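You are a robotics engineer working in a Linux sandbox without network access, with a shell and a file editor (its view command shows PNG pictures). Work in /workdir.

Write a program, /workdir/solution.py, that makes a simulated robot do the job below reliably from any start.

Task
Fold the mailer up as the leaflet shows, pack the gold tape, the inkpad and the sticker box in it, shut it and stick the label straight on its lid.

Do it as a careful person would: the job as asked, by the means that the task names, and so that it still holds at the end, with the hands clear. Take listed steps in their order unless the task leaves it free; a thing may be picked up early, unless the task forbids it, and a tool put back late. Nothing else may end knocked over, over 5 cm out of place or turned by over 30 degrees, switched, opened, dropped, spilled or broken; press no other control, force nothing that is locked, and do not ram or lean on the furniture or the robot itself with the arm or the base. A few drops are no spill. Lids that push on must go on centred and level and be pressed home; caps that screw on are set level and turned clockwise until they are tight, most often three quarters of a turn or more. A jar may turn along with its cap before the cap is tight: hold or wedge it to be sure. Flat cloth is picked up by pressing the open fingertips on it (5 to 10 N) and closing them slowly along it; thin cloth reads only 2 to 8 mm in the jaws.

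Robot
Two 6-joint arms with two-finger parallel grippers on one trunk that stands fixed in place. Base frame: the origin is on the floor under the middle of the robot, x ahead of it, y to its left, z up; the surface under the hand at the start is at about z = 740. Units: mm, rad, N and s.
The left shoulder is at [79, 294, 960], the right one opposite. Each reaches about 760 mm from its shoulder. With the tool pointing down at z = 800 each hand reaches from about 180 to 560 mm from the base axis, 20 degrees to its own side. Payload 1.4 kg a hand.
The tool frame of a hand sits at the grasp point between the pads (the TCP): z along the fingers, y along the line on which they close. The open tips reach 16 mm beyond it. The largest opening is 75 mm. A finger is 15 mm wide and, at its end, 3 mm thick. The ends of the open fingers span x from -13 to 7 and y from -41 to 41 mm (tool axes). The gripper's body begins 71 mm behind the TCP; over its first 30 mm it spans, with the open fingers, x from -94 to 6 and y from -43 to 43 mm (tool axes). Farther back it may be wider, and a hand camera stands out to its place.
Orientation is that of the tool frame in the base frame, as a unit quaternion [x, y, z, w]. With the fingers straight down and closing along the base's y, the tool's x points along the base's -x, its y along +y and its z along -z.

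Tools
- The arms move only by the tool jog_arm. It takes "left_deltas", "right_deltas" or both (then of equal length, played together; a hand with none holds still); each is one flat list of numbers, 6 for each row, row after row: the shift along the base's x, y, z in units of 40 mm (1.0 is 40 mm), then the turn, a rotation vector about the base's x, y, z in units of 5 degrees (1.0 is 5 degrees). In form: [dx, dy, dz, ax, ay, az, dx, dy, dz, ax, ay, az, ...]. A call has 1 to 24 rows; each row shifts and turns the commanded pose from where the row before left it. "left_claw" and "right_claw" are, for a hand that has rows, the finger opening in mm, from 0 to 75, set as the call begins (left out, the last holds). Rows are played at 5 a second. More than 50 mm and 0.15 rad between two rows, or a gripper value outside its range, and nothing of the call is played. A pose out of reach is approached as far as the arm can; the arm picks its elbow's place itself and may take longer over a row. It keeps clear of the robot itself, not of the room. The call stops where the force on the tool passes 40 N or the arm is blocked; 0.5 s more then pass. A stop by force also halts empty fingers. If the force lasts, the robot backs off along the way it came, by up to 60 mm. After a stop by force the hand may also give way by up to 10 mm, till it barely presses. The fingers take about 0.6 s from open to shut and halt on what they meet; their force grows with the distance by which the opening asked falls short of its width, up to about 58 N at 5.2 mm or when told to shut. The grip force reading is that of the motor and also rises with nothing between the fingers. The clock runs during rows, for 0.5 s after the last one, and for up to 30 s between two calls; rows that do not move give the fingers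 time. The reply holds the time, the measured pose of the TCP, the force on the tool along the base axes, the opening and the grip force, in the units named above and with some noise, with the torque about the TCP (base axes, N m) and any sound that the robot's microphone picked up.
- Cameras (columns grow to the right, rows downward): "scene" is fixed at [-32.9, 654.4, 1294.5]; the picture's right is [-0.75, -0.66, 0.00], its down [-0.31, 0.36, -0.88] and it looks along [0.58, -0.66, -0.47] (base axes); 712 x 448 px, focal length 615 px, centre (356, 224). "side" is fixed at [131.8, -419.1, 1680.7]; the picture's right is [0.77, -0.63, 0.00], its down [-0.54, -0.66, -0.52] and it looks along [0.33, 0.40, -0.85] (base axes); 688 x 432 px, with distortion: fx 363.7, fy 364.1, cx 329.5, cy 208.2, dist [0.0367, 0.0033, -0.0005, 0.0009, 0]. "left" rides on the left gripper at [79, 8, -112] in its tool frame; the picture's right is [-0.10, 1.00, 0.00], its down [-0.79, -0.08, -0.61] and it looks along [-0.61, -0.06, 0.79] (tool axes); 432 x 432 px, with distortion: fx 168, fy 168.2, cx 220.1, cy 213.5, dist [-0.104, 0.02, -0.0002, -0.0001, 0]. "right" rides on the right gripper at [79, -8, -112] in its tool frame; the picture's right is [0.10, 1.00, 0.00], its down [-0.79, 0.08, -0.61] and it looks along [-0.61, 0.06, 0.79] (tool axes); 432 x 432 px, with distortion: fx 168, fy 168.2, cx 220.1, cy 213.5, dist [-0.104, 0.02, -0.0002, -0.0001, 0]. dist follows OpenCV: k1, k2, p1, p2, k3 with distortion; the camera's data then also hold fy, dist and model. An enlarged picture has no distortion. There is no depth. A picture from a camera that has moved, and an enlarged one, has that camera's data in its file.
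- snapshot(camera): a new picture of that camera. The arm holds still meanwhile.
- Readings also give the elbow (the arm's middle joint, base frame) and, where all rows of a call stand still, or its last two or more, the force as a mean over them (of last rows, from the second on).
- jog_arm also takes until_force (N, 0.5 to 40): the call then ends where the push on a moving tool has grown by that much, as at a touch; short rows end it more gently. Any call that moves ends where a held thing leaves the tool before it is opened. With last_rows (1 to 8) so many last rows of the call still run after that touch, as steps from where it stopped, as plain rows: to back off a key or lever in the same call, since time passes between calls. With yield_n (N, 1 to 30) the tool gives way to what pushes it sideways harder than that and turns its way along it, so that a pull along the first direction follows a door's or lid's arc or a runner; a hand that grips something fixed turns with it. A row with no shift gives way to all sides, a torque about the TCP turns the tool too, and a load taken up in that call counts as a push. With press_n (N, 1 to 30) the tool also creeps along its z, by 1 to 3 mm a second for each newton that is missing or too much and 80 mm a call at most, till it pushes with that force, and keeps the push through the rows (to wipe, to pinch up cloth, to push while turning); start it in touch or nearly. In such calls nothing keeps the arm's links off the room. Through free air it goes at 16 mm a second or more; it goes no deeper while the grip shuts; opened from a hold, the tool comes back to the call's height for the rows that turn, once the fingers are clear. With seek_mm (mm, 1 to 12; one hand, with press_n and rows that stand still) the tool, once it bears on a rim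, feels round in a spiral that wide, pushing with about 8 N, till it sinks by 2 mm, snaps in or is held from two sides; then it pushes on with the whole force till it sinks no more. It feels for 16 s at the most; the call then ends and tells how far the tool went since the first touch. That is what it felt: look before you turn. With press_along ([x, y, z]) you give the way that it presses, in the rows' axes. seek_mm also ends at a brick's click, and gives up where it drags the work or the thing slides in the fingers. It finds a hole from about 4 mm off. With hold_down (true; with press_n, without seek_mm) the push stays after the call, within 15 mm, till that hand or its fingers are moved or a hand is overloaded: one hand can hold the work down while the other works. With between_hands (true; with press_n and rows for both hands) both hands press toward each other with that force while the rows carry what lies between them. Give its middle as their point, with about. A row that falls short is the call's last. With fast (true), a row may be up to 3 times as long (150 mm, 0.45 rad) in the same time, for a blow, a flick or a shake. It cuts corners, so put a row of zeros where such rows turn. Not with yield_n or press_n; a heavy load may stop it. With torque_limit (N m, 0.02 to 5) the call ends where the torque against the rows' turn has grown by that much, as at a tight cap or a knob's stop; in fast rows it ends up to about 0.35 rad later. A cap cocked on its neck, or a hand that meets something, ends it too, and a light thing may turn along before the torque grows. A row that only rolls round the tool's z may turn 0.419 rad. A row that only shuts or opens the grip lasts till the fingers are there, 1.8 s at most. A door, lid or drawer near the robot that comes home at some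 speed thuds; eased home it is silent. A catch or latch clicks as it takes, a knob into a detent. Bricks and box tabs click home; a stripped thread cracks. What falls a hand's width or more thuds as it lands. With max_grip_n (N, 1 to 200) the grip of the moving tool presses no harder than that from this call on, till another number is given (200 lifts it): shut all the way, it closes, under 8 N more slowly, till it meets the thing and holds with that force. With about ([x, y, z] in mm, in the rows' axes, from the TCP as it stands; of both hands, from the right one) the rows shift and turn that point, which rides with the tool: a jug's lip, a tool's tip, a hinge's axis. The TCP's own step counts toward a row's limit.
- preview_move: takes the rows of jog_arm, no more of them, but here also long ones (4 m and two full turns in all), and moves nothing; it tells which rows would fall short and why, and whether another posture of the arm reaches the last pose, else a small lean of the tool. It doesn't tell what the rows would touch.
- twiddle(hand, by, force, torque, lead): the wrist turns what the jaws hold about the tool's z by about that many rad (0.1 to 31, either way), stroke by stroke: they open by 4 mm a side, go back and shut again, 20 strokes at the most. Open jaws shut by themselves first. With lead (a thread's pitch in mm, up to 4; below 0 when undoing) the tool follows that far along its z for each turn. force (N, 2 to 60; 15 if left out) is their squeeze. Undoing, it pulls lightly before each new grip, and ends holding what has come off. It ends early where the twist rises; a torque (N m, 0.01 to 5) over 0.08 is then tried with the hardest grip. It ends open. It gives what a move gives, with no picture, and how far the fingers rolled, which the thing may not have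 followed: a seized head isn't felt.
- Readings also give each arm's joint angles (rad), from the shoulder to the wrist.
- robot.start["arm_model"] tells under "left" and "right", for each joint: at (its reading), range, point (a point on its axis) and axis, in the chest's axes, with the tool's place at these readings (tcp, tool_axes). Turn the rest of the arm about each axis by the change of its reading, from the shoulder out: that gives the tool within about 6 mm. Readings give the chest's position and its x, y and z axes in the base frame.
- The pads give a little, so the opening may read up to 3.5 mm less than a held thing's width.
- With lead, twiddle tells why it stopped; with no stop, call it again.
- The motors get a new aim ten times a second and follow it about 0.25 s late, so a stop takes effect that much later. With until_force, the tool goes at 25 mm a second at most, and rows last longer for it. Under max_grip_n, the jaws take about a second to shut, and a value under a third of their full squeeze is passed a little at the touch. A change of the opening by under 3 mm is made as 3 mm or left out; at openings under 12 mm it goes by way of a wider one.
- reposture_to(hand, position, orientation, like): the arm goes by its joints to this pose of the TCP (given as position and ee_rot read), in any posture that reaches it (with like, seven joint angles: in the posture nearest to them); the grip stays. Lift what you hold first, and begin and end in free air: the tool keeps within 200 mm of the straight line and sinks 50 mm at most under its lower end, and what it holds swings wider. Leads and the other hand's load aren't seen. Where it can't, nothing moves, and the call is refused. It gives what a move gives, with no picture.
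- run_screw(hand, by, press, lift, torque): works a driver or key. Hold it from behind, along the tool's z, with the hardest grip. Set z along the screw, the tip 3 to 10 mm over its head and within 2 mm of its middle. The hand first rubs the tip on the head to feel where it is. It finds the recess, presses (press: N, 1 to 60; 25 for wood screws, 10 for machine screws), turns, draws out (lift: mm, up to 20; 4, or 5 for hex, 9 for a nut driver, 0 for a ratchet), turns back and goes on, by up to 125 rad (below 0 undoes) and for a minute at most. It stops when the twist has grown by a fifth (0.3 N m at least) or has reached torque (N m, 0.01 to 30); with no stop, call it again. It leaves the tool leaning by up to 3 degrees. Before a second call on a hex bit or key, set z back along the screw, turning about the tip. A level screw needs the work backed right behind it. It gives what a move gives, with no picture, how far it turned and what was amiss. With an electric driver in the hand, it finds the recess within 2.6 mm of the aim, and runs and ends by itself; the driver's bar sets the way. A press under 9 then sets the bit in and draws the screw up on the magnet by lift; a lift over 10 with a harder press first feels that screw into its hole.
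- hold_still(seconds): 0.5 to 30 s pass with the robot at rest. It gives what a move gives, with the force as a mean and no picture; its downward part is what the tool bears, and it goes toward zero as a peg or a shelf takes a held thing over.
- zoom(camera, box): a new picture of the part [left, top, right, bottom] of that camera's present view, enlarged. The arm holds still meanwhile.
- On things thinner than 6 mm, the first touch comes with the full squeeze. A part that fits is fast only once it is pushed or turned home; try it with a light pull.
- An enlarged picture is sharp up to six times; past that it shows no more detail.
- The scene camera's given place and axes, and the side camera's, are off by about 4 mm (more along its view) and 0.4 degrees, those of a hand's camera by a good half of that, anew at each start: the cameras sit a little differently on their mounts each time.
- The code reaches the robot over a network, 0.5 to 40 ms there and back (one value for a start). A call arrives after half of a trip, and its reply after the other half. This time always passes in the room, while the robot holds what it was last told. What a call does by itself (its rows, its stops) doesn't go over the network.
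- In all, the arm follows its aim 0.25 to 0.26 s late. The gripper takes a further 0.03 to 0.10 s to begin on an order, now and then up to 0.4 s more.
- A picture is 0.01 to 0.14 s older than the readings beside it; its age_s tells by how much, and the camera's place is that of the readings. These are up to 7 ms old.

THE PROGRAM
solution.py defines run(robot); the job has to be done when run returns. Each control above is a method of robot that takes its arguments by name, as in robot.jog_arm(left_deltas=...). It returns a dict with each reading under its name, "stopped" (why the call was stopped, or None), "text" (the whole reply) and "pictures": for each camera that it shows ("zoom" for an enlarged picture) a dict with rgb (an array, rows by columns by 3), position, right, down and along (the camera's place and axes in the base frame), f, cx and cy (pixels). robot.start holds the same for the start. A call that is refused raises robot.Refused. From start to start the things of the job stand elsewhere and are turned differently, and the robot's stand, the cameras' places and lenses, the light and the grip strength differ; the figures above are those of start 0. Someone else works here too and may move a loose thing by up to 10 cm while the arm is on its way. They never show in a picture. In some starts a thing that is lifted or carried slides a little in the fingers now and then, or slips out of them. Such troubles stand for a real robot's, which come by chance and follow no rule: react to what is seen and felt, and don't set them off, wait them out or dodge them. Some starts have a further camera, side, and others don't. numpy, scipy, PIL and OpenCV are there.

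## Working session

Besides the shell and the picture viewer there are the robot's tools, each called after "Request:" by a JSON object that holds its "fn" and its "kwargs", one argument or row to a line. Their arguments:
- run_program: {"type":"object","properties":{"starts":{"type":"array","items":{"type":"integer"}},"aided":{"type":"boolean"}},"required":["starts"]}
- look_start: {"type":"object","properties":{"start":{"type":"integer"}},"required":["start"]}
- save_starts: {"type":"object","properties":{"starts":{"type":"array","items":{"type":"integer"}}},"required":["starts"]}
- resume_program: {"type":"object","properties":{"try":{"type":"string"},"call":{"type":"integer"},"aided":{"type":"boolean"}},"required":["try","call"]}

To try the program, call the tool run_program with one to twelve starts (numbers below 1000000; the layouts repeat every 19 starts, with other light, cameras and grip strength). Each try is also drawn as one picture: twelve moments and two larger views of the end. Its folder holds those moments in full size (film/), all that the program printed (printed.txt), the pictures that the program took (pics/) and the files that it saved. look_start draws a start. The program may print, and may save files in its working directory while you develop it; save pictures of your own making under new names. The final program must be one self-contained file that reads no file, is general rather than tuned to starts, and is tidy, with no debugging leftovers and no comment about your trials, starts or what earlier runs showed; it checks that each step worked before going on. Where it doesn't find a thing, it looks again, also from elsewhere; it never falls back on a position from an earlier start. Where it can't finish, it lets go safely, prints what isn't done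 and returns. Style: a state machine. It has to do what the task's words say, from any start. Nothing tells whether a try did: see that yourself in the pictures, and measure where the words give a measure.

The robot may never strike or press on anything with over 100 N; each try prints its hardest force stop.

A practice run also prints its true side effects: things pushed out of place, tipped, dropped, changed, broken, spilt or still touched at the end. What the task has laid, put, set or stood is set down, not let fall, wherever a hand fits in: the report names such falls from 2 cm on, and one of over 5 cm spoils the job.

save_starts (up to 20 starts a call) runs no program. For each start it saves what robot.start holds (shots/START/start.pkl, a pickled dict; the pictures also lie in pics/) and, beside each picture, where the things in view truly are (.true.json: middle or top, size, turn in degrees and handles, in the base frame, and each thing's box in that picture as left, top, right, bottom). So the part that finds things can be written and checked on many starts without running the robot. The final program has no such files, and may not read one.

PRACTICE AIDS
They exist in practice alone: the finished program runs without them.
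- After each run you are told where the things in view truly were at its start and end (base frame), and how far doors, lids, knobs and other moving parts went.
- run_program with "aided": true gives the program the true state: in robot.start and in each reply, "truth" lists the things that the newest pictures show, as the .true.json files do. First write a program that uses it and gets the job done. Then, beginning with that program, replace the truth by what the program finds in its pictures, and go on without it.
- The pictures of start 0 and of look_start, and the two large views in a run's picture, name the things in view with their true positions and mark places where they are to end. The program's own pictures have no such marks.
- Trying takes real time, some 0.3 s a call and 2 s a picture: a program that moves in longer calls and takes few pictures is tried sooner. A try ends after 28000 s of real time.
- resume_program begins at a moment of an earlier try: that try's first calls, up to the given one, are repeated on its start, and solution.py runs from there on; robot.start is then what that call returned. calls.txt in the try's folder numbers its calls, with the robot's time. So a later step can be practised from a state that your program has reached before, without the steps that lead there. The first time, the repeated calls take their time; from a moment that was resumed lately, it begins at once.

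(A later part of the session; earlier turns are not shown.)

```bash
cd /workdir && cat src/e_room.py src/f_skill.py | head -c 29900
```

```text
# ---------------------------------------------------------------- room to move in

def lattice(*spans):
    """All points of a grid, each axis given as (from, to, count)."""
    return np.stack(np.meshgrid(*[np.linspace(*span) for span in spans]), -1).reshape(-1, len(spans))


def skin(corners, pitch):
    """Points all over a solid that is made of stacked rectangles."""
    points = []
    for a, b in zip(corners.reshape(-1, 4, 3), corners.reshape(-1, 4, 3)[1:]):
        for level in np.linspace(a, b, int(abs(b - a).max() / pitch) + 2):
            for i, j in ((0, 1), (1, 3), (3, 2), (2, 0)):
                points += list(np.linspace(level[i], level[j], int(abs(level[j] - level[i]).max() / pitch) + 1, False))
    return vec(*points)


def cloud_of(name):
    low, high = PANELS[name].outline.min(0), PANELS[name].outline.max(0)
    grid = lattice(*[(a, b, int((b - a) / 8) + 2) for a, b in zip(low, high)], (CARD / 2, CARD / 2, 1))
    corners = np.c_[PANELS[name].outline, np.full(len(PANELS[name].outline), CARD / 2)]
    return np.vstack([RIMS[name][0], corners, grid[PANELS[name].covers(grid)]])


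SKINS = [skin(corners, pitch) for (_, corners), pitch in zip(BODY + 2 * FINGER, [22] * 4 + [7, 12, 18] * 2)]
CLOUDS = {name: cloud_of(name) for name in PANELS}
BALL_RADII = vec(*[42] * 7, *[37] * 3)          # along the forearm and the wrist motor
FINGERTIPS = (4, 5, 7, 8, 10)
Key = namedtuple("Key", "frame width push angles", defaults=(np.zeros(3), None))
Plan = namedtuple("Plan", "arm keys shapes merit option")


@lru_cache(64)
def card_cloud(base, angles):
    frames = panel_frames(np.frombuffer(base).reshape(4, 4), dict(angles))
    return {name: carry(frames[name], CLOUDS[name]) for name in PANELS}


def around(*spans):
    """Options and their costs, cheapest first. Each span is (liked value, step, steps down, steps up)."""
    counts = lattice(*[(-down, up, down + up + 1) for _, _, down, up in spans])
    costs = 0.35 * (abs(counts) ** 1.4).sum(1)
    liked, steps = vec(*spans).T[:2]
    return [(costs[k], liked + steps * counts[k]) for k in np.argsort(costs, kind="stable")]


class Shape:
    """The space that an arm takes up in one posture."""

    def __init__(self, arm, q, width):
        self.hand, axes, joints = arm.linkage(q + arm.error(q, 0))
        self.solids = arm.solids(self.hand, width)
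        self.skin = np.vstack([carry(t, points) for (t, _, _), points in zip(self.solids, SKINS)])
        self.stem = self.skin[carry(inverse(self.hand), self.skin)[:, 2] < -20]
        for t, planes, corners in arm.cargo:
            self.solids.append((self.hand @ t, planes, corners))
            self.skin = np.vstack([self.skin, carry(self.hand @ t, skin(corners, 15))])
        wrist = carry(self.hand, [-44, 0, -188])
        elbow = joints[2] + 45 * cross(unit(joints[3] - joints[2]), axes[2])
        self.balls = np.vstack([np.linspace(elbow, joints[3], 7), wrist + np.outer([0, 35, 66], arm.side * axes[4])])

    def distance(self, points, skip=()):
        """About how far the nearest of some points is from the arm; below zero inside it."""
        least = (np.linalg.norm(points[::4, None] - self.balls, axis=2) - BALL_RADII).min()
        local = carry(inverse(self.hand), points)
        points = points[(abs(local - [10, 0, -105]) < [150, 110, 155]).all(1)]
        for k, (t, planes, _) in enumerate(self.solids):
            if k not in skip and len(points):
                planes = planes @ inverse(t)
                least = min(least, (planes[:, :3] @ points.T + planes[:, 3:]).max(0).min())
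        return min(least, 45)

    def apart(self, other):
        links = np.linalg.norm(self.balls[:, None] - other.balls, axis=2).min() - 84
        return min(self.distance(other.skin), other.distance(self.skin), links) - 12


class Block:
    """A box that the arms keep away from."""

    def __init__(self, place, size, margin):
        self.frame, self.half, self.margin = place, vec(*size) / 2, margin

    def solid(self):
        x, y, z = self.half
        return hull((-z, -x, x, -y, y), (z, -x, x, -y, y))

    def distances(self, points):
        beyond = abs(carry(inverse(self.frame), points)) - self.half
        return np.linalg.norm(np.maximum(beyond, 0), axis=-1) + np.minimum(beyond.max(-1), 0)


class Room:
    """Tells how much room a posture leaves, and finds clear ways."""

    def __init__(self, rig, mailer):
        self.rig, self.mailer, self.random, self.hasty = rig, mailer, np.random.default_rng(0), False
        self.blocks = {"trunk": Block(frame([-60, 0, 435]), (400, 1000, 870), 10)}
        for arm in rig.arms:
            self.blocks[arm.name + " shoulder"] = Block(frame(arm.points[0]), (90, 90, 120), 10)

    def card(self, angles=None):
        """Points all over each panel, with some creases at other angles than now."""
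        angles = {**self.mailer.angles(), **(angles or {})}
        return card_cloud(self.mailer.frame.tobytes(), tuple(angles.items()))

    def gaps(self, shape, card, touch=(), others=()):
        """The room to spare toward each thing. The fingers may meet the things named in touch."""
        gaps = {}
        for name, block in self.blocks.items():
            points = shape.skin if name not in touch else shape.balls if name == "label" else shape.stem
            gaps[name] = min(block.distances(points).min(), block.distances(shape.balls[2:]).min() - 40) - block.margin
        spared = [points for name, points in card.items() if name not in touch]
        touched = [points for name, points in card.items() if name in touch]
        if spared:
            gaps["card"] = shape.distance(np.vstack(spared))
        if touched:
            gaps["work"] = shape.distance(np.vstack(touched), FINGERTIPS)
        if others:
            gaps["other arm"] = min(map(shape.apart, others))
        return gaps

    def other(self, arm):
        other = self.rig.other(arm)
        return [Shape(other, other.aim, other.claw)] + [Shape(other, other.sent, other.claw)] * int(other.push.any())

    def spare(self, arm, keys, touch=(), others=(), floor=-np.inf):
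        """The least room along some key poses, and the arm's shapes there. Gives up below a floor."""
        q, least, shapes = None, np.inf, []
        number = -1  #DEV
        for key in keys:
            number += 1  #DEV
            q = arm.solve(key.frame, q)
            if q is None:
                self.tight = "reach", number  #DEV
                return -np.inf, []
            shapes.append(Shape(arm, q, key.width))
            pushed = q + arm.strain(q, key.push)
            gaps = self.gaps(shapes[-1], self.card(key.angles), touch, others)
            gaps["joints"] = 100 * (min(arm.room(q), arm.room(pushed) + 0.06) - 0.1)
            if np.linalg.norm(key.push) > 2:
                shapes.append(Shape(arm, pushed, key.width))
                gaps["aim"] = min(map(shapes[-1].apart, others), default=np.inf)
            if min(gaps.values()) < least: self.tight = min(gaps, key=gaps.get), number  #DEV
            least = min(least, *gaps.values())
            if least <= floor:
                break
        return least, shapes

    def choose(self, arm, keys_for, options, touch=(), others=(), enough=8):
        """Of options in the order of their cost, the one that best combines low cost with room."""
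        best, choice = -16, None
        for cost, option in options[:7 if self.hasty else 200]:
            if enough - cost <= best:
                break
            keys = keys_for(*option)
            room, shapes = self.spare(arm, keys, touch, others, best + cost)
            if min(room, enough) - cost > best and room > -6:
                best, choice = min(room, enough) - cost, Plan(arm, keys, shapes, room - cost, option)
                said = option, room, self.tight  #DEV
        if choice is None:
            if self.hasty: raise Trouble("hasty")  #DEV
            r = [(float(np.round(self.spare(arm, keys_for(*o), touch, others)[0])), self.tight, vec(*o).round().tolist()) for _, o in options[:40]]; log("no plan", keys_for.__qualname__.split(".")[-3], arm.name[0], r[:1], max(r, default=0))  #DEV
            raise Trouble("the %s hand has no room for this" % arm.name)
        if (DRY > 1 or said[1] < 0) and not self.hasty: log("plan", keys_for.__qualname__.split(".")[-3], arm.name[0], vec(*said[0]), "room %.0f" % said[1], *said[2])  #DEV
        return choice

    def lies_free(self):
        """The room between the card and the other things, and between its floor and the board's edge."""
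        card, board = self.card(), self.blocks["board"]
        inside = (board.half - abs(carry(inverse(board.frame), card["floor"])))[:, :2].min()
        points = np.vstack(list(card.values()))
        return min(inside, *(block.distances(points).min() - block.margin for name, block in self.blocks.items()
                             if name not in ("board", "table")))

    def best_place(self, plan_works, places):
        """Of some places that the mailer can slide to, the one that best suits some pieces of work."""
        now, least, best, choice = self.mailer.belief["place"].copy(), min(self.lies_free(), 8), -np.inf, None
        for cost, place in places:
            if 6 - cost <= best:
                break
            try:
                self.hasty = True
                for share in (1, 0.7, 0.4):
                    with self.mailer.supposing({"place": now + share * (place - now)}):
                        if self.lies_free() < least:
                            raise Trouble("something is in the way")
                with self.mailer.supposing({"place": place}):
                    merit = min(6, *(work.merit for work in plan_works())) - cost
                if merit > best:
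                    best, choice = merit, place
            except Trouble:
                continue
            finally:
                self.hasty = False
        log("place", choice, "%.1f" % best)  #DEV
        return now if choice is None else choice

    def way(self, arm, q, width, extra=0):
        """Postures along a clear way from the arm's last aim to another one. It may be tight only near its ends."""
        card, other = self.card(), self.other(arm)
        ends = [Shape(arm, posture, width) for posture in (arm.aim, q)]
        rooms = [self.gaps(end, card, (), other) for end in ends]

        def clear(posture):
            shape = Shape(arm, posture, width)
            grown = [0.2 * max(gap(shape.hand, end.hand)[0] - 25, 0) - 1.5 for end in ends]
            return all(room >= min(10 + extra, rooms[0][name] + grown[0], rooms[1][name] + grown[1])
                       for name, room in self.gaps(shape, card, (), other).items())

        def passable(a, b):
            hands = [arm.chain(a + (b - a) * share)[0] for share in (0, 0.5, 1)]
            distance, angle = np.add(gap(*hands[:2]), gap(*hands[1:]))
            postures = list(np.linspace(b, a, int(distance / 14 + angle / 0.14) + 1, False))
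            return all(map(clear, postures[::4] + postures[2::4] + postures[1::2]))

        if passable(arm.aim, q):
            return [arm.aim, q]
        trees = [[arm.aim]], [[q]]                              # clear ways that lead from either end
        for attempt in range(400):
            tree, wild = trees[attempt % 2], attempt >= 16
            stops = tree[self.random.integers(len(tree)) * wild]
            back, up = self.random.uniform(0, 80, 2) if wild else [12 * (attempt // 2 + 1)] * 2
            scatter, spin = self.random.uniform(-1, 1, (2, 3)) * [[100], [0.5]] * wild * self.random.uniform()
            hand = arm.linkage(stops[-1] + arm.error(stops[-1], 0))[0]
            stop = arm.solve(shifted(hand @ frame(-back * Z, turn(spin)), up * Z + scatter), stops[-1])
            if stop is not None and passable(stops[-1], stop):
                tree.append(stops + [stop])
                facing = trees[1 - attempt % 2]
                for rest in facing[-1], min(facing, key=lambda way: np.linalg.norm(way[-1] - stop)):
                    if passable(stop, rest[-1]):
                        return (tree[-1] + rest[::-1])[::-1 if attempt % 2 else 1]
        raise Trouble("the %s hand has no clear way" % arm.name)

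    def paced(self, arm, stops, width, speed):
        """Joint rows along a way. The joints trail unequally, so the rows are short where there is little room."""
        def length(a, b):
            parts = arm.levers(a) * (b - a)[:, None]
            return max(np.linalg.norm(parts.sum(0)), 1.5 * np.linalg.norm(parts[3:].sum(0)), 240 * abs(b - a).max())

        card, other = self.card(), self.other(arm)
        postures = np.vstack([np.linspace(a, b, int(length(a, b) / 15) + 1, False) for a, b in zip(stops, stops[1:])] + stops[-1:])
        rooms = [min(self.gaps(Shape(arm, posture, width), card, (), other).values()) for posture in postures]
        times = np.cumsum([0] + [length(a, b) / np.clip(5.5 * min(rooms[k:k + 5]), 45, speed) + 1e-6
                                 for k, (a, b) in enumerate(zip(postures, postures[1:]))])
        ticks = np.linspace(0, times[-1], int(5 * times[-1]) + 2)
        return list(np.transpose([np.interp(ticks, times, joint) for joint in postures.T]))

    def travel(self, arm, target, claw=None, speed=220, extra=0):
        """Brings the fingertips through free air to a frame."""
        q, claw = arm.solve(target), arm.claw if claw is None else claw
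        if q is None:
            raise Trouble("the %s hand cannot reach %s" % (arm.name, target[:3, 3].round()))
        before, *during = (min(self.gaps(Shape(arm, arm.aim, width), self.card()).values())
                           for width in np.linspace(arm.claw, claw, 4))
        at_once = min(during) >= min(before - 1, 5)
        width = claw if at_once else arm.claw
        rows = [arm.aim] * int(at_once * abs(claw - arm.claw) / 25) + self.paced(arm, self.way(arm, q, width, extra), width, speed)
        rows[-1:-1] = [q + share * (rows[-2] - q) for share in (0.4, 0.12)]
        late = 0 if at_once else len(rows) // 2
        if late:
            self.rig.play({arm: rows[:late + 1]}, None, 0, {arm: np.zeros(3)})
        self.rig.play({arm: rows[late:]}, {arm: claw}, 1, {arm: np.zeros(3)})
        if arm.adrift:
            self.rig.anchor(arm)
        else:
            self.rig.learn_drag(arm)


# ---------------------------------------------------------------- handling the card

FLAT_ON_BOARD = ("board", "floor", "back", "lid", "left outer", "right outer")
LIMIT = 140                     # degrees to which a crease can be bent


def pointing(yaw=0, lean=(0, 0)):
    """Tool axes: straight down, turned by yaw, then leant so that the wrist goes toward x and y. In degrees."""
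    return turn(vec(-lean[1], lean[0], 0) * DEG) @ turn(Z * yaw * DEG) @ DOWN


class Hands:
    """The ways in which the hands hold, lift and bend the card."""

    def __init__(self, robot):
        self.robot, self.belief = robot, Belief()
        self.rig = Rig(robot, self.belief)
        self.left, self.right = self.rig.arms
        self.mailer = Mailer(self.belief, BOARD_TOP)
        self.room = Room(self.rig, self.mailer)
        self.fixed = {name: View(self.rig, name, picture) for name, picture in robot.start["pictures"].items()}
        self.attempts = Counter()                               # how often each state has been entered
        self.latched, self.order, self.packed = [], [], {}      # finished sides; the goods in turn; their places in the box
        self.holder = self.corner = None                        # how the front wall and the label are held

    def pose(self, arm, point, yaw=0, back=0, out=0, tip=(0, 0, 0), pitch=0):
        """The hand frame that puts a spot of the fingers at a point of the mailer's frame.

        All is given as for the left hand and mirrored for the right one."""
        flip = vec(1, arm.side, 1)
        axes = turn(pitch * DEG * Y) @ pointing(arm.side * yaw, (-back, arm.side * out))
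        return self.mailer.frame @ frame(flip * point, axes) @ frame(-flip * tip)

    def spot(self, arm, name, angles, x, y, z=CARD / 2):
        """Where in the mailer's frame a spot of a panel is at some angles, as for the left hand."""
        flip = vec(1, arm.side, 1)
        return flip * carry(panel_frames(np.eye(4), {**self.mailer.angles(), **angles})[name], flip * [x, y, z])

    def toward(self, arm, way):
        return self.mailer.frame[:3, :3] @ (vec(1, arm.side, 1) * way)

    def view(self, camera, box=None):
        reply = self.robot.snapshot(camera=camera) if box is None else self.robot.zoom(camera=camera, box=[float(b) for b in box])
        return View(self.rig, camera, next(iter(reply["pictures"].values())))

    def close_up(self, camera, point, radius):
        """An enlarged picture of a place."""
        whole = self.fixed[camera]
        whole.take_up()
        half = min(whole.focal[0] * radius / np.linalg.norm(point - whole.eye) / whole.size[0], 0.5) * whole.size
        middle = np.clip(whole.project(point), half, whole.size - half)
        return self.view(camera, np.r_[middle - half, middle + half])

    def look(self, *arms, slid=1.0, scene=True):
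        """Updates the mailer, which may have slid so far, from the cameras of some hands and from the scene camera."""
        views = [self.close_up("scene", carry(self.mailer.frame, [30, 0, 60]), 290)] if scene else []
        views += [self.view(arm.name) for arm in arms]
        self.before(views)  #DEV
        share = self.mailer.track(views, slid)
        self.report(views, share)  #DEV
        return share

    def follow(self, plan, keys, speed=50, rest=0, **options):
        for width, group in groupby(keys, lambda key: key.width):
            self.rig.glide(plan.arm, [(key.frame, key.push) for key in group], speed, width, rest, **options)
        self.W(plan.arm, 1)  #DEV

    def reach(self, plan):
        self.room.travel(plan.arm, plan.keys[0].frame, plan.keys[0].width)

    def approach(self, plan_for, *watchers):
        """Goes to where a plan begins and looks, and plans anew till the mailer has stayed in its place."""
        plan = plan_for()
        for _ in range(3):
            before = self.mailer.frame
            self.reach(plan)
            self.look(plan.arm, *watchers, slid=3)
            plan = plan_for()
            if gap(before, self.mailer.frame)[0] < 15:
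                break
        self.reach(plan)
        return plan

    def let_go(self, arm):
        if arm.push.any():
            self.rig.press(arm, np.zeros(3), rows=2)
            self.rig.move(arm, shifted(arm.goal() @ frame(-12 * Z), 8 * Z))

    def stand_by(self, arm):
        """Takes a hand aside, to where its camera sees the mailer."""
        def keys_for(x, y, z, yaw):
            return [Key(self.pose(arm, vec(x, y, z), yaw, 0, 5), arm.claw)]

        self.let_go(arm)
        options = around((-50, 40, 2, 2), (200, 30, 1, 2), (140, 30, 1, 1), (-25, 20, 2, 1))
        self.reach(self.room.choose(arm, keys_for, options, others=self.room.other(arm), enough=20))

    def plan_hold(self, works, width, force, options):
        """Presses the card on the board with the hand that some pieces of work leave free."""
        arm = self.rig.other(works[0].arm)
        states = [key.angles for work in works for key in work.keys[::-2] if key.angles]

        def keys_for(x, y, yaw, tilt):
            t = self.pose(arm, vec(x, y, CARD + 6 * abs(np.sin(tilt * DEG))), yaw) @ frame(axes=turn(-tilt * DEG * Y))
            return [Key(shifted(t @ frame(-12 * Z), 14 * Z), width), Key(t, width, -force * Z)] + [
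                Key(t, width, angles=angles) for angles in states]

        return self.room.choose(arm, keys_for, options, FLAT_ON_BOARD, sum((work.shapes for work in works), []))

    def hold(self, plan):
        arm, key = plan.arm, plan.keys[1]
        self.reach(plan)
        self.rig.move(arm, shifted(key.frame, 4 * Z), speed=80)
        self.rig.settle(arm, within=2.5, tries=2)
        self.rig.move(arm, shifted(key.frame, -1.5 * Z), speed=20)
        self.rig.press(arm, key.push)
        self.W(arm, 1)  #DEV

    def plan_flick(self, arm, lean=17):
        """Raises the blank's front edge off the board with the pad of one finger, turning it round the back crease."""
        width, pivot, radius, squeeze, upto = 30, vec(51.5, 50, 0), 153.8, 5, 45

        def keys_for(lean, tilt):
            def key(beyond, height, angle=0, push=np.zeros(3)):
                t = self.pose(arm, pivot - (radius + beyond) * turn(angle * DEG * Y) @ X + height * Z, -90, lean, tilt)
                t = t @ frame(np.sign(t[:3, 1] @ self.toward(arm, X)) * width / 2 * Y)
                return Key(shifted(t, 6 * abs(t[2, 0]) * Z), width, self.toward(arm, push), {"floor": angle})

            keys = [key(4.5, 7), key(3.5, -1.5), key(-2, -1.5, 0, vec(1.5, 0, -2)), key(-2, -1.5, 0, vec(squeeze, 0, -4))]
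            for a in np.r_[vec(3, 8, 13) / radius / DEG, np.linspace(20 / radius / DEG, upto, 4)]:
                keys.append(key(-2, 0, a, turn(a * DEG * Y) @ [squeeze * (1 - a / 170), 0, min(0.06 * radius * a * DEG, 1.6)]))
            return keys + [key(44, 0, upto)._replace(angles=None)]

        return self.room.choose(arm, keys_for, around((lean, 3, 1, 1), (0, 4, 1, 1)), ("board", "front"))

    def flick(self, arm):
        """A first small lift leaves the edge a little off the board, so that the pad then gets a sure hold."""
        for attempt in range(5):
            plan = self.plan_flick(arm, 17 if attempt % 2 else 11)
            keys = plan.keys
            self.reach(plan)
            self.rig.settle(arm, within=1.2, tries=3)
            self.follow(plan, keys[1:2], 20)
            self.follow(plan, keys[2:4] + keys[3:4], 15)
            for key in keys[4:-1] if attempt else keys[4:6]:
                self.follow(plan, [key], 40 if attempt else 15, 1)
                if gap(arm.hand(), arm.goal())[0] > 9:
                    break
            else:
                if attempt:
                    self.S("flicked", arm)  #DEV
                    return self.follow(plan, keys[-1:], 100, 1)
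            self.rig.move(arm, shifted(arm.goal(), 3 * Z - 2 * keys[3].push * [1, 1, 0]), push=np.zeros(3))
        raise Trouble("the card's edge slips off the finger")

    def against(self, t, width, name, angles):
        """Shifts a hand frame till its fingers just touch the outer face of a panel. Also gives the spot touched."""
        panel = panel_frames(self.mailer.frame, {**self.mailer.angles(), **angles})[name]
        shifts, spots = [], []
        for k, (part, planes, corners) in enumerate(Arm.solids(inverse(panel) @ t, width)):
            if k in FINGERTIPS and (width < 10 or part[2, 1] < 0):
                planes = planes @ inverse(part)
                rate = planes[:, 2] + 1e-9
                reach = (CLOUDS[name] @ planes[:, :3].T + planes[:, 3]) / rate
                leave = np.where(rate < 0, reach, np.inf).min(1)
                enter = np.where(rate > 0, reach, -np.inf).max(1)
                tips = carry(part, corners[corners[:, 2] == 0])
                shifts += [*enter[enter < leave], *-tips[:, 2]]
                spots += [*CLOUDS[name][enter < leave], *tips]
        return shifted(t, min(shifts) * panel[:3, 2]), spots[np.argmin(shifts)]

    def plan_bend(self, arm, hinge, spot, moment, stances, others=(), touch=()):
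        """A sweep of the closed fingers that bends a crease to its limit, pushing at a spot of its panel's outer face."""
        start, spot, crease = self.mailer.angle(hinge), vec(spot[0], arm.side * spot[1], 0), PANELS[hinge]

        def keys_for(*option):
            keys = []
            for angle in np.linspace(start, LIMIT, int((LIMIT - start) / 18) + 2):
                panel = panel_frames(self.mailer.frame, {**self.mailer.angles(), hinge: angle})[hinge]
                stance = [np.interp(angle, np.linspace(0, LIMIT, len(row)), row) for row in zip(*stances)]
                t = frame(carry(panel, spot), self.pose(arm, spot, *vec(*stance) + option)[:3, :3])
                t, touched = self.against(t, 0, hinge, {hinge: angle})
                lever = max(np.linalg.norm(cross(crease.axis, touched - crease.pivot)), 12)
                inward = unit(cross(panel[:3, :3] @ crease.axis, panel[:3, 2]))
                push = (panel[:3, 2] + 0.25 * inward) * moment / lever * min(1, (angle - start) / (9 + 0.55 * start))
                keys.append(Key(t, 0, push, {hinge: angle}))
                if angle == start:
                    keys.insert(0, Key(shifted(t, -10 * panel[:3, 2]), 0, angles={hinge: angle}))
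            return keys

        return self.room.choose(arm, keys_for, around((0, 12, 2, 2), (0, 5, 2, 2), (0, 6, 2, 2)), (hinge, *touch), others, 4)

    def swung(self, hinge, a, b):
        """The angle from one hand frame to another round a crease, in degrees."""
        panel, local = PANELS[hinge], inverse(self.mailer.frames()[hinge])
        a, b = (cross(panel.axis, carry(local, t[:3, 3]) - panel.pivot) for t in (a, b))
        return np.arctan2(cross(a, b) @ panel.axis, a @ b) / DEG

    def drive(self, plan, keys, most, speed=35):
        """Goes through keys that push, and pushes harder, up to a limit, wherever the hand stays behind."""
        gain = 1
        for key in keys:
            force = np.linalg.norm(key.push)
            for _ in range(6):
                gain = min(gain, most / force)
                self.follow(plan, [key._replace(push=gain * key.push)], speed, 1)
                behind = (key.frame - plan.arm.hand())[:3, 3] @ key.push / force
                if self.LOUD > 1: self.S("%s F %.1f behind %.0f" % (vec(*key.angles.values()).round(), gain * force, behind), plan.arm)  #DEV
                if behind < 3 or gain >= most / force:
                    break
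                gain += min(0.25 * behind / force, 0.5)
            gain -= min(0.1 * max(-behind - 3, 0) / force, 0.2)

    def bend(self, plan, hinge, aim, most, seconds=8):
        """Sweeps a panel over to an angle, holds it there for the crease to take a set, and eases it back."""
        arm, keys = plan.arm, plan.keys
        self.follow(plan, keys[1:2], 35)
        self.drive(plan, keys[2:], most)
        push = arm.push
        for force in np.linspace(np.linalg.norm(push), most, 7)[1:]:
            if LIMIT + self.swung(hinge, keys[-1].frame, arm.hand()) > aim:
                self.rig.press(arm, push, 1)
                break
            self.rig.press(arm, force * unit(push), 1, 2)
            if self.LOUD: self.W(arm, 1); self.S("F %.1f reached %.0f" % (force, LIMIT + self.swung(hinge, keys[-1].frame, arm.hand())), arm)  #DEV
        self.rig.hear(self.robot.hold_still(seconds=seconds))
        reached = LIMIT + self.swung(hinge, keys[-1].frame, arm.hand())
        self.S("bent %.0f F %.1f" % (reached, np.linalg.norm(arm.push)), arm)  #DEV
        back = [key._replace(push=key.push * np.clip((key.angles[hinge] - 85) / 60, 0, 1))
                for key in keys[::-1] if key.angles[hinge] > 52]
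        self.follow(plan, back, 90)
        self.mailer.expect(hinge, 0.63 * (min(reached, 160) - 9), 5)
        return reached
```

```bash
cd /workdir && cat src/e_room.py src/f_skill.py | tail -c +29901; cat src/g_bench.py src/j_main.py exp/common.py
```

```text
# ---------------------------------------------------------------- finding things and placing the blank

GOODS = {"gold tape": 40, "inkpad": 34, "sticker box": 44}      # their widths
GOODS_HEIGHT = 16
SURE = 0.25                     # how well a thing's silhouette has to fit
MIDDLE, GYRATION = vec(45, 0, 0), 118           # of the flat blank
PUSH_SPOTS = [(-102.3, 28, 180), (-102.3, 76, 180), (-72, 134.7, 90), (-47, 176, 177), (-30, 197.5, 90), (30, 197.5, 90),
              (47, 176, 3), (72, 134.7, 90), (165, 121.1, 90), (187, 104, 19), (218, 74.5, 90), (247, 42, 0), (247, 8, 0)]
Shove = namedtuple("Shove", "spot inward motions")


def shoves():
    """How the blank slides, step by step, when a fingertip pushes at a spot of its edge."""
    for x, y, facing in PUSH_SPOTS:
        for side in (1, -1):
            spot, inward = vec(x, side * y, 0), turn(side * facing * DEG * Z) @ -X
            for skew in (-18, 0, 18):
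                way = turn(skew * DEG * Z) @ inward
                spin = cross(spot - MIDDLE, way) / GYRATION ** 2
                scale = 14 / np.linalg.norm(way + cross(spin, spot - MIDDLE))
                step = shifted(about(MIDDLE, scale * spin), scale * way)
                yield Shove(spot, inward, np.array([np.linalg.matrix_power(step, k) for k in range(11)]))


SHOVES = list(shoves())


class Bench(Hands):
    """Finds the things on the table and pushes the blank to where both hands can work on it."""

    def hover(self, arm, point, yaw=0, back=0, out=0):
        """Brings an open hand to about some place in free air."""
        def keys_for(*place):
            return [Key(frame(place, pointing(arm.side * yaw, (-back, arm.side * out))), 75)]

        options = around((np.clip(point[0], 300, 540), 35, 3, 1), (point[1], 35, 1, 1), (point[2], 25, 0, 2))
        self.reach(self.room.choose(arm, keys_for, options, others=self.room.other(arm), enough=12))

    def park(self, arm):
        """Takes a hand right out of the way."""
        self.let_go(arm)
        self.hover(arm, carry(self.room.blocks["board"].frame, [-90, arm.side * 380, 200]), -55)

    def find_board(self, views):
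        board, fit = FIGURES["board"].find(views, (440, 0, BOARD_TOP), 250, 0, 20)
        if fit < SURE:
            raise Trouble("the board is not in sight")
        self.room.blocks.update(board=Block(board @ frame(-6 * Z), (370, 800, 12), 3),
                                table=Block(board @ frame([150, 0, -32]), (700, 1600, 40), 3),
                                leaflet=Block(board @ frame([245, 0, -12], turn(20 * DEG * Y)) @ frame([50, 0, 150]), (100, 800, 340), 0))
        return board

    def find(self, name, views, near, reach):
        """Looks for the label or one of the goods round a point, and notes where it is."""
        level = BOARD_TOP + GOODS_HEIGHT - FIGURES[name].height / 2 if name in GOODS else LABEL_TOP
        place, fit = FIGURES[name].find(views, (*near[:2], level), reach)
        self.found(name, views, near, reach, place, fit)  #DEV
        if fit > SURE and name in GOODS:
            place[2, 3] = BOARD_TOP + GOODS_HEIGHT / 2
            self.room.blocks[name] = Block(place, (GOODS[name], GOODS[name], GOODS_HEIGHT), 2)
        elif fit > SURE:
            self.room.blocks.update(label=Block(place, (56, 85, 2), 6), feeder=Block(place @ frame([58, 0, -38]), (122, 120, 75), 4))
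        return fit > SURE

    def seek(self, arm, names):
        """Looks over the board from one place after another till some things are found."""
        board, names = self.room.blocks["board"].frame, list(names)
        for x, y, yaw in ((-20, 260, 0), (20, 150, 35), (-30, 390, -45), (-120, 220, 0), (-40, 30, 0)):
            self.hover(arm, carry(board, [x, arm.side * y, 205]), yaw, 18)
            near = carry(board, [20, arm.side * 200, 0])
            views = [self.close_up(arm.name, carry(board, [50, arm.side * min(y + 80, 270), 30]), 300)]
            names = [name for name in names if not self.find(name, views, near, 260)]
            if not names:
                return
        raise Trouble("the %s is not in sight" % names[0])

    def survey(self):
        """Finds everything, and calibrates the arms and their cameras on the blank's outline."""
        if self.attempts["survey"] > 1:
            for arm in self.rig.arms:
                self.hover(arm, vec(330 + 50 * self.attempts["survey"], arm.side * 240, 980), -30)
        views = [self.view(camera) for camera in ("scene", "left", "right")]
        blank, fit = FIGURES["blank"].find(views, self.find_board(views)[:3, 3], 250)
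        if fit < SURE:
            raise Trouble("the blank is not in sight")
        self.belief.reset("place", (*blank[:2, 3], heading(blank) / DEG), (12, 12, 3))
        middle = np.clip(carry(blank, MIDDLE), (400, -80, 0), (500, 100, 999))
        for k, (x, y, *stance) in enumerate([(-85, 120, -25, 0, 0), (-25, 110, -60, 0, 20), (-105, 120, 10, 15, 15)]):
            for arm in sorted(self.rig.arms, key=lambda arm: arm.side * (arm.goal()[1, 3] - middle[1])):
                self.hover(arm, middle + [x, arm.side * y, 95], *stance)
                if k == 0:
                    self.view(arm.name, [95, 110, 345, 300]).find_fingers()
            views = [self.close_up("scene", middle, 290), self.view("left"), self.view("right")]
            self.before(views)  #DEV
            fit = self.mailer.match(views)
            self.report(views, fit)  #DEV
        if fit < 0.4:
            raise Trouble("the blank is not where it was seen")
        self.seek(self.left, GOODS)
        self.seek(self.right, ["label"])
        self.find_board([self.view(camera) for camera in ("scene", "left", "right")])

    def plan_shove(self, arm, shove):
        """A closed hand, pressed lightly on the board, pushes the blank along by its edge."""
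        base = self.mailer.frame
        track = [carry(base @ motion, shove.spot - 2.2 * shove.inward) for motion in shove.motions]
        first, inward = track[0] - 10 * base[:3, :3] @ shove.inward, (base @ shove.motions[len(track) // 2])[:3, :3] @ shove.inward
        steps = [(first + 14 * Z, 0 * Z), (first - Z, 0 * Z), (first - Z, -3 * Z)]
        steps += [(b - Z, 2 * unit(b - a) - 3 * Z) for a, b in zip([first] + track, track)]
        steps += [(track[-1] - 3 * inward, 0 * Z), (track[-1] - 6 * inward + 35 * Z, 0 * Z)]

        def keys_for(yaw, lean):
            axes = pointing(yaw, lean * unit((arm.points[0] - first)[:2]))
            return [Key(frame(point, axes) @ frame(np.clip(60 * axes[2, 0], -6, 6) * X), 0, push) for point, push in steps]

        across, ahead = (np.arctan2(*way[1::-1]) / DEG for way in (inward, first - arm.points[0]))
        options = [(abs(off) / 30 + abs(wrapped(across + half + off - ahead, 360)) / 90 + abs(lean) / 12, (across + half + off, lean))
                   for half in (-90, 90) for off in (0, -20, 20) for lean in (-16, -8, 0, 8, 15, 22, 28)]
        return self.room.choose(arm, keys_for, sorted(options), ("board", *PANELS), enough=6)

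    def first_shove(self, goal, barred):
        """The first of a few pushes that bring the blank to a goal without running it into things."""
        board, rim = self.room.blocks["board"], np.vstack([points[cut][::7] for points, _, cut in RIMS.values()])
        grid = lattice((0, 1000, 201), (-700, 700, 281), (BOARD_TOP, BOARD_TOP, 1)).reshape(281, 201, 3)
        firm, loose = (np.min([self.room.blocks[name].distances(grid) for name in names], 0) for names in (("feeder", "leaflet"), GOODS))
        inside = (board.half - abs(carry(inverse(board.frame), grid)))[..., :2].min(-1)
        stretch = np.min([abs(np.linalg.norm((grid - arm.points[0])[..., :2], axis=-1) - 410) for arm in self.rig.arms], 0)
        rim_cost = 3 * np.maximum(12 - firm, 0) + 0.7 * np.maximum(8 - loose, 0)
        tip_cost = 1e4 * ((inside < 6) | (firm < 55) | (loose < 18) | (stretch > 185) | (grid[..., 0] < 200)) + np.maximum(stretch - 110, 0) / 8

        def at(chart, frames, points):
            cells = np.clip(((frames[..., :2, :3] @ points[..., None])[..., 0] + frames[..., :2, 3] + [0, 700]) / 5 + 0.5, 0, [200, 280])
            return chart[cells[..., 1].astype(int), cells[..., 0].astype(int)]

        motions = np.array([shove.motions for shove in SHOVES])
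        tips = np.array([[shove.spot - (2 if k else 12) * shove.inward for k in range(11)] for shove in SHOVES])
        frames, costs, firsts, best = self.mailer.frame[None], np.zeros(1), None, (np.inf, None)
        for _ in range(7):
            after = frames[:, None, None] @ motions
            steps = 10 + at(rim_cost, after[..., None, :, :], rim).max(-1) + at(tip_cost, after, tips) + 1e4 * (at(inside, after, MIDDLE) < 90)
            if firsts is None:
                steps[:, barred] = 1e4
            total = costs[:, None, None] + 70 + np.cumsum(steps, -1)
            total[..., 0] = np.inf
            rest = inverse(goal) @ after
            miss = np.linalg.norm(rest[..., :3, :3] @ MIDDLE + rest[..., :3, 3] - MIDDLE, axis=-1) + 170 * abs(
                np.arctan2(rest[..., 1, 0], rest[..., 0, 0]))
            keep = np.unravel_index(np.argsort(total + 2.6 * miss, None)[:70], miss.shape)
            frames, costs, firsts = after[keep], total[keep], np.transpose(keep[1:]) if firsts is None else firsts[keep[0]]
            best = min(best, *zip(costs + 8 * miss[keep], map(tuple, firsts)))
        log('shove plan %.0f' % best[0], SHOVES[best[1][0]].spot, best[1][1])  #DEV
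        return best[1]

    def shove(self, goal):
        """Pushes the blank one stroke toward a goal."""
        barred, plans = [], []
        while not any(plan.merit > -1 for plan in plans):
            if len(barred) > 12:
                raise Trouble("the blank cannot be pushed into place")
            number, steps = self.first_shove(goal, barred)
            shove, plans = SHOVES[number]._replace(motions=SHOVES[number].motions[:steps + 1]), []
            barred.append(number)
            for arm in self.rig.arms:
                with suppress(Trouble):
                    plans.append(self.plan_shove(arm, shove))
        arm = max(plans, key=lambda plan: plan.merit).arm
        other = self.rig.other(arm)
        self.park(other)
        plan = self.approach(lambda: self.plan_shove(arm, shove), other)
        self.rig.settle(arm, within=2.5, tries=2)
        self.follow(plan, plan.keys[1:3], 25, 1)
        self.follow(plan, plan.keys[3:-2], 45, 1)
        self.follow(plan, plan.keys[-2:], 45)
        after = self.mailer.frame @ shove.motions[-1]
        self.belief.reset("place", (*after[:2, 3], heading(after) / DEG), 2)
        log('expect', self.belief['place'])  #DEV
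        self.look(arm, other, slid=4 + 2 * steps)


# ---------------------------------------------------------------- the state machine

State = namedtuple("State", "action following fallback tries")


class Job(Finishing):
    """Goes from state to state. After trouble it lets go, looks again and takes up the work at a fallback state."""

    def states(self):
        left, right = self.rig.arms
        return {"survey": State(self.survey, "arrange", "survey", 3),
                "arrange": State(self.arrange, "raise walls", "arrange", 3),
                "raise walls": State(self.raise_walls, "front wall", "arrange", 3),
                "front wall": State(self.set_front, "back wall", "front wall", 3),
                "back wall": State(self.set_back, "left ears", "back wall", 3),
                "left ears": State(partial(self.fold_ears, left), "left wall", "left ears", 3),
                "left wall": State(partial(self.roll, left), "left tab", "left ears", 3),
                "left tab": State(partial(self.latch, left), "right ears", "left ears", 3),
                "right ears": State(partial(self.fold_ears, right), "right wall", "right ears", 3),
                "right wall": State(partial(self.roll, right), "right tab", "right ears", 3),
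                "right tab": State(partial(self.latch, right), "turn box", "right ears", 3),
                "turn box": State(self.turn_box, "first good", "turn box", 3),
                "first good": State(self.pack, "second good", "first good", 5),
                "second good": State(self.pack, "third good", "second good", 5),
                "third good": State(self.pack, "left wing", "third good", 5),
                "left wing": State(partial(self.fold_wing, left), "right wing", "left wing", 3),
                "right wing": State(partial(self.fold_wing, right), "flap", "right wing", 3),
                "flap": State(self.twist_flap, "lid", "flap", 3),
                "lid": State(self.shut, "peel label", "flap", 3),
                "peel label": State(self.peel_label, "stick label", "peel label", 3),
                "stick label": State(self.stick_label, "done", "stick label", 2)}

    def recover(self):
        """Lets go of the card, takes both hands aside and looks at the mailer anew."""
        for arm in self.rig.arms:
            with suppress(Trouble):
                self.rig.press(arm, np.zeros(3), rows=2)
                self.rig.grip(arm, max(arm.width + 12, 30) if arm.width < 50 else arm.claw, max_grip_n=200)
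                self.rig.move(arm, shifted(arm.goal() @ frame(-35 * Z), 5 * Z), speed=60)
        self.mailer.expect("back", self.mailer.angle("back") + self.mailer.angle("floor"), 5)
        self.mailer.expect("floor", 0, 0.5)
        if "feeder" in self.room.blocks:
            for arm in self.rig.arms:
                with suppress(Trouble):
                    self.stand_by(arm)
            self.look(*self.rig.arms, slid=15)

    def work(self, name="survey"):
        states = self.states()
        while name != "done":
            state = states[name]
            if self.entering(name): return  #DEV
            self.attempts[name] += 1
            try:
                state.action()
                name = state.following
            except (Trouble, self.robot.Refused) as trouble:
                print("%s: %s" % (name, trouble))
                log('TROUBLE', trace())  #DEV
                self.recover()
                if self.attempts[name] >= state.tries:
                    print("Not done: " + ", ".join(list(states)[list(states).index(name):]))
                    return
                name = state.fallback


def run(robot):
    Job(robot).work()


class Lab(Job):
    def truth(s):
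        T, A = truth_of(s.robot.truth); m = T.get('mailer')
        return A, m and vec(*m['centre'], wrapped(m['yaw'] + 90, 360), m['tilt'])
    def S(s, tag, arm=None, sync=False, p=(0, 0, 40), rad=200):
        if arm and not isinstance(arm, str): s.view(arm.name)
        else:
            cam = arm or ('side' if 'side' in s.fixed else 'scene'); v = s.fixed[cam]; P = carry(s.mailer.frame, p); u = v.project(P); h = v.focal[0] * rad / np.linalg.norm(P - v.eye)
            s.view(cam, np.r_[np.maximum(u - [h, h * .63], 0), np.minimum(u + [h, h * .63], v.size)])
        A, m = s.truth()
        log('#%d' % s.robot.n, tag, s.brief(A), m)
        if sync:
            for n, a in A.items(): s.mailer.expect(n, a, .5)
            if m is not None: s.belief.reset('place', m[[0, 1, 3]], .5)
        return A
    LOUD = 0
    def before(s, views):
        keep = [v.rgb for v in views]
        for v in views: v.rgb = v.rgb.astype('u1')
        dump((views, s.mailer, s.robot.truths[-len(views):]), f'v{s.robot.n}.pkl')
        for v, k in zip(views, keep): v.rgb = k
    def report(s, views, seen):
        s.robot.truth = sum(s.robot.truths[-len(views):], [])
        A, m = s.truth()
        log('#%d' % s.robot.n, 'saw', '%.2f' % seen, s.brief(A), ' '.join(f'{SHORT[n]}={a:.0f}({s.mailer.angle(n):.0f})' for n, a in A.items() if abs(s.mailer.angle(n) - a) > 3.5), *(['at', s.belief['place']] if m is None else ['at', m[[0, 1, 3]], 'err', s.belief['place'] - m[[0, 1, 3]]]))
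    def brief(s, A):
        old = s.__dict__.setdefault('told', {}); new = {n: a for n, a in A.items() if abs(a - old.get(n, 0)) > 2}; old.update(new)
        return ' '.join(f'{SHORT[n]}={a:.0f}' for n, a in new.items())
    def W(s, a, level=0):
        M = inverse(s.mailer.frame)
        if level <= s.LOUD: log('    ', a.name[0], (M @ a.hand())[:3, 3].round(), 'miss', (M[:3, :3] @ (a.hand()[:3, 3] - a.goal()[:3, 3])).round(), 'F', a.force.round(), 'w', a.width)
    def L(s, tag, arm):
        for c in ('scene', 'side')[:1 + ('side' in s.fixed)]: s.close_up(c, arm.hand()[:3, 3] + 20 * X, 90)
        s.robot.truth = sum(s.robot.truths[-2:], []); T, A = truth_of(s.robot.truth)
        log('#%d' % s.robot.n, tag, *[vec(*t['centre'], t['yaw'], *t['foot_top_z'][:2 * (n == 'label')]) for n, t in T.items() if 'label' in n], arm.hand()[:3, 3])
    STOP = None
    def entering(s, name):
        s.mark(name.replace(' ', '_') + ('%d' % s.attempts[name] if s.attempts[name] else ''))
        return name == s.STOP
    def mark(s, name):
        dump((s, s.robot.n), f'ck_{name}.pkl'); log('==', name, s.robot.n, 't %.0f' % s.robot.t)
    def setup(s):
        for v in s.fixed.values(): v.rgb = None
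    def found(s, name, views, near, reach, place, fit):
        T = truth_of(sum(s.robot.truths[-len(views):], []))[0]; t = T.get(name)
        keep = [v.rgb for v in views]
        for v in views: v.rgb = v.rgb.astype('u1')
        dump((name, views, near, reach, t), f'f{s.robot.n}{name[0]}.pkl')
        for v, k in zip(views, keep): v.rgb = k
        log('#%d' % s.robot.n, name, '%.2f' % fit, vec(*(place[:2, 3] - t['centre'][:2]), wrapped(heading(place) / DEG - t['yaw'], 90) * (name[0] != 'g')) if t else place[:2, 3].round())


def run(robot):
    tap = Tap(robot)
    if RESUME: lab, tap.n = undump(zlib.decompress(base64.b64decode(RESUME)), tap)
    else: lab = Lab(tap); lab.setup()
    try:
        experiment(lab, lab.rig, lab.left, lab.right)
    except Exception:
        log(trace()); print(trace())


def why(s, plan, touch=()):
    q = None
    for k in plan.keys:
        q = plan.arm.solve(k.frame, q); S = Shape(plan.arm, q, k.width)
        d = sorted((round(S.distance(p, [j for j in range(10) if j != i])), SHORT[n], i) for n, p in s.room.card(k.angles).items() for i in range(10) if not (n in touch and i in FINGERTIPS))
        log(vec(*(k.angles or {}).values()).round(), carry(inverse(s.mailer.frame), k.frame[:3, 3]).round(), d[:3])
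```

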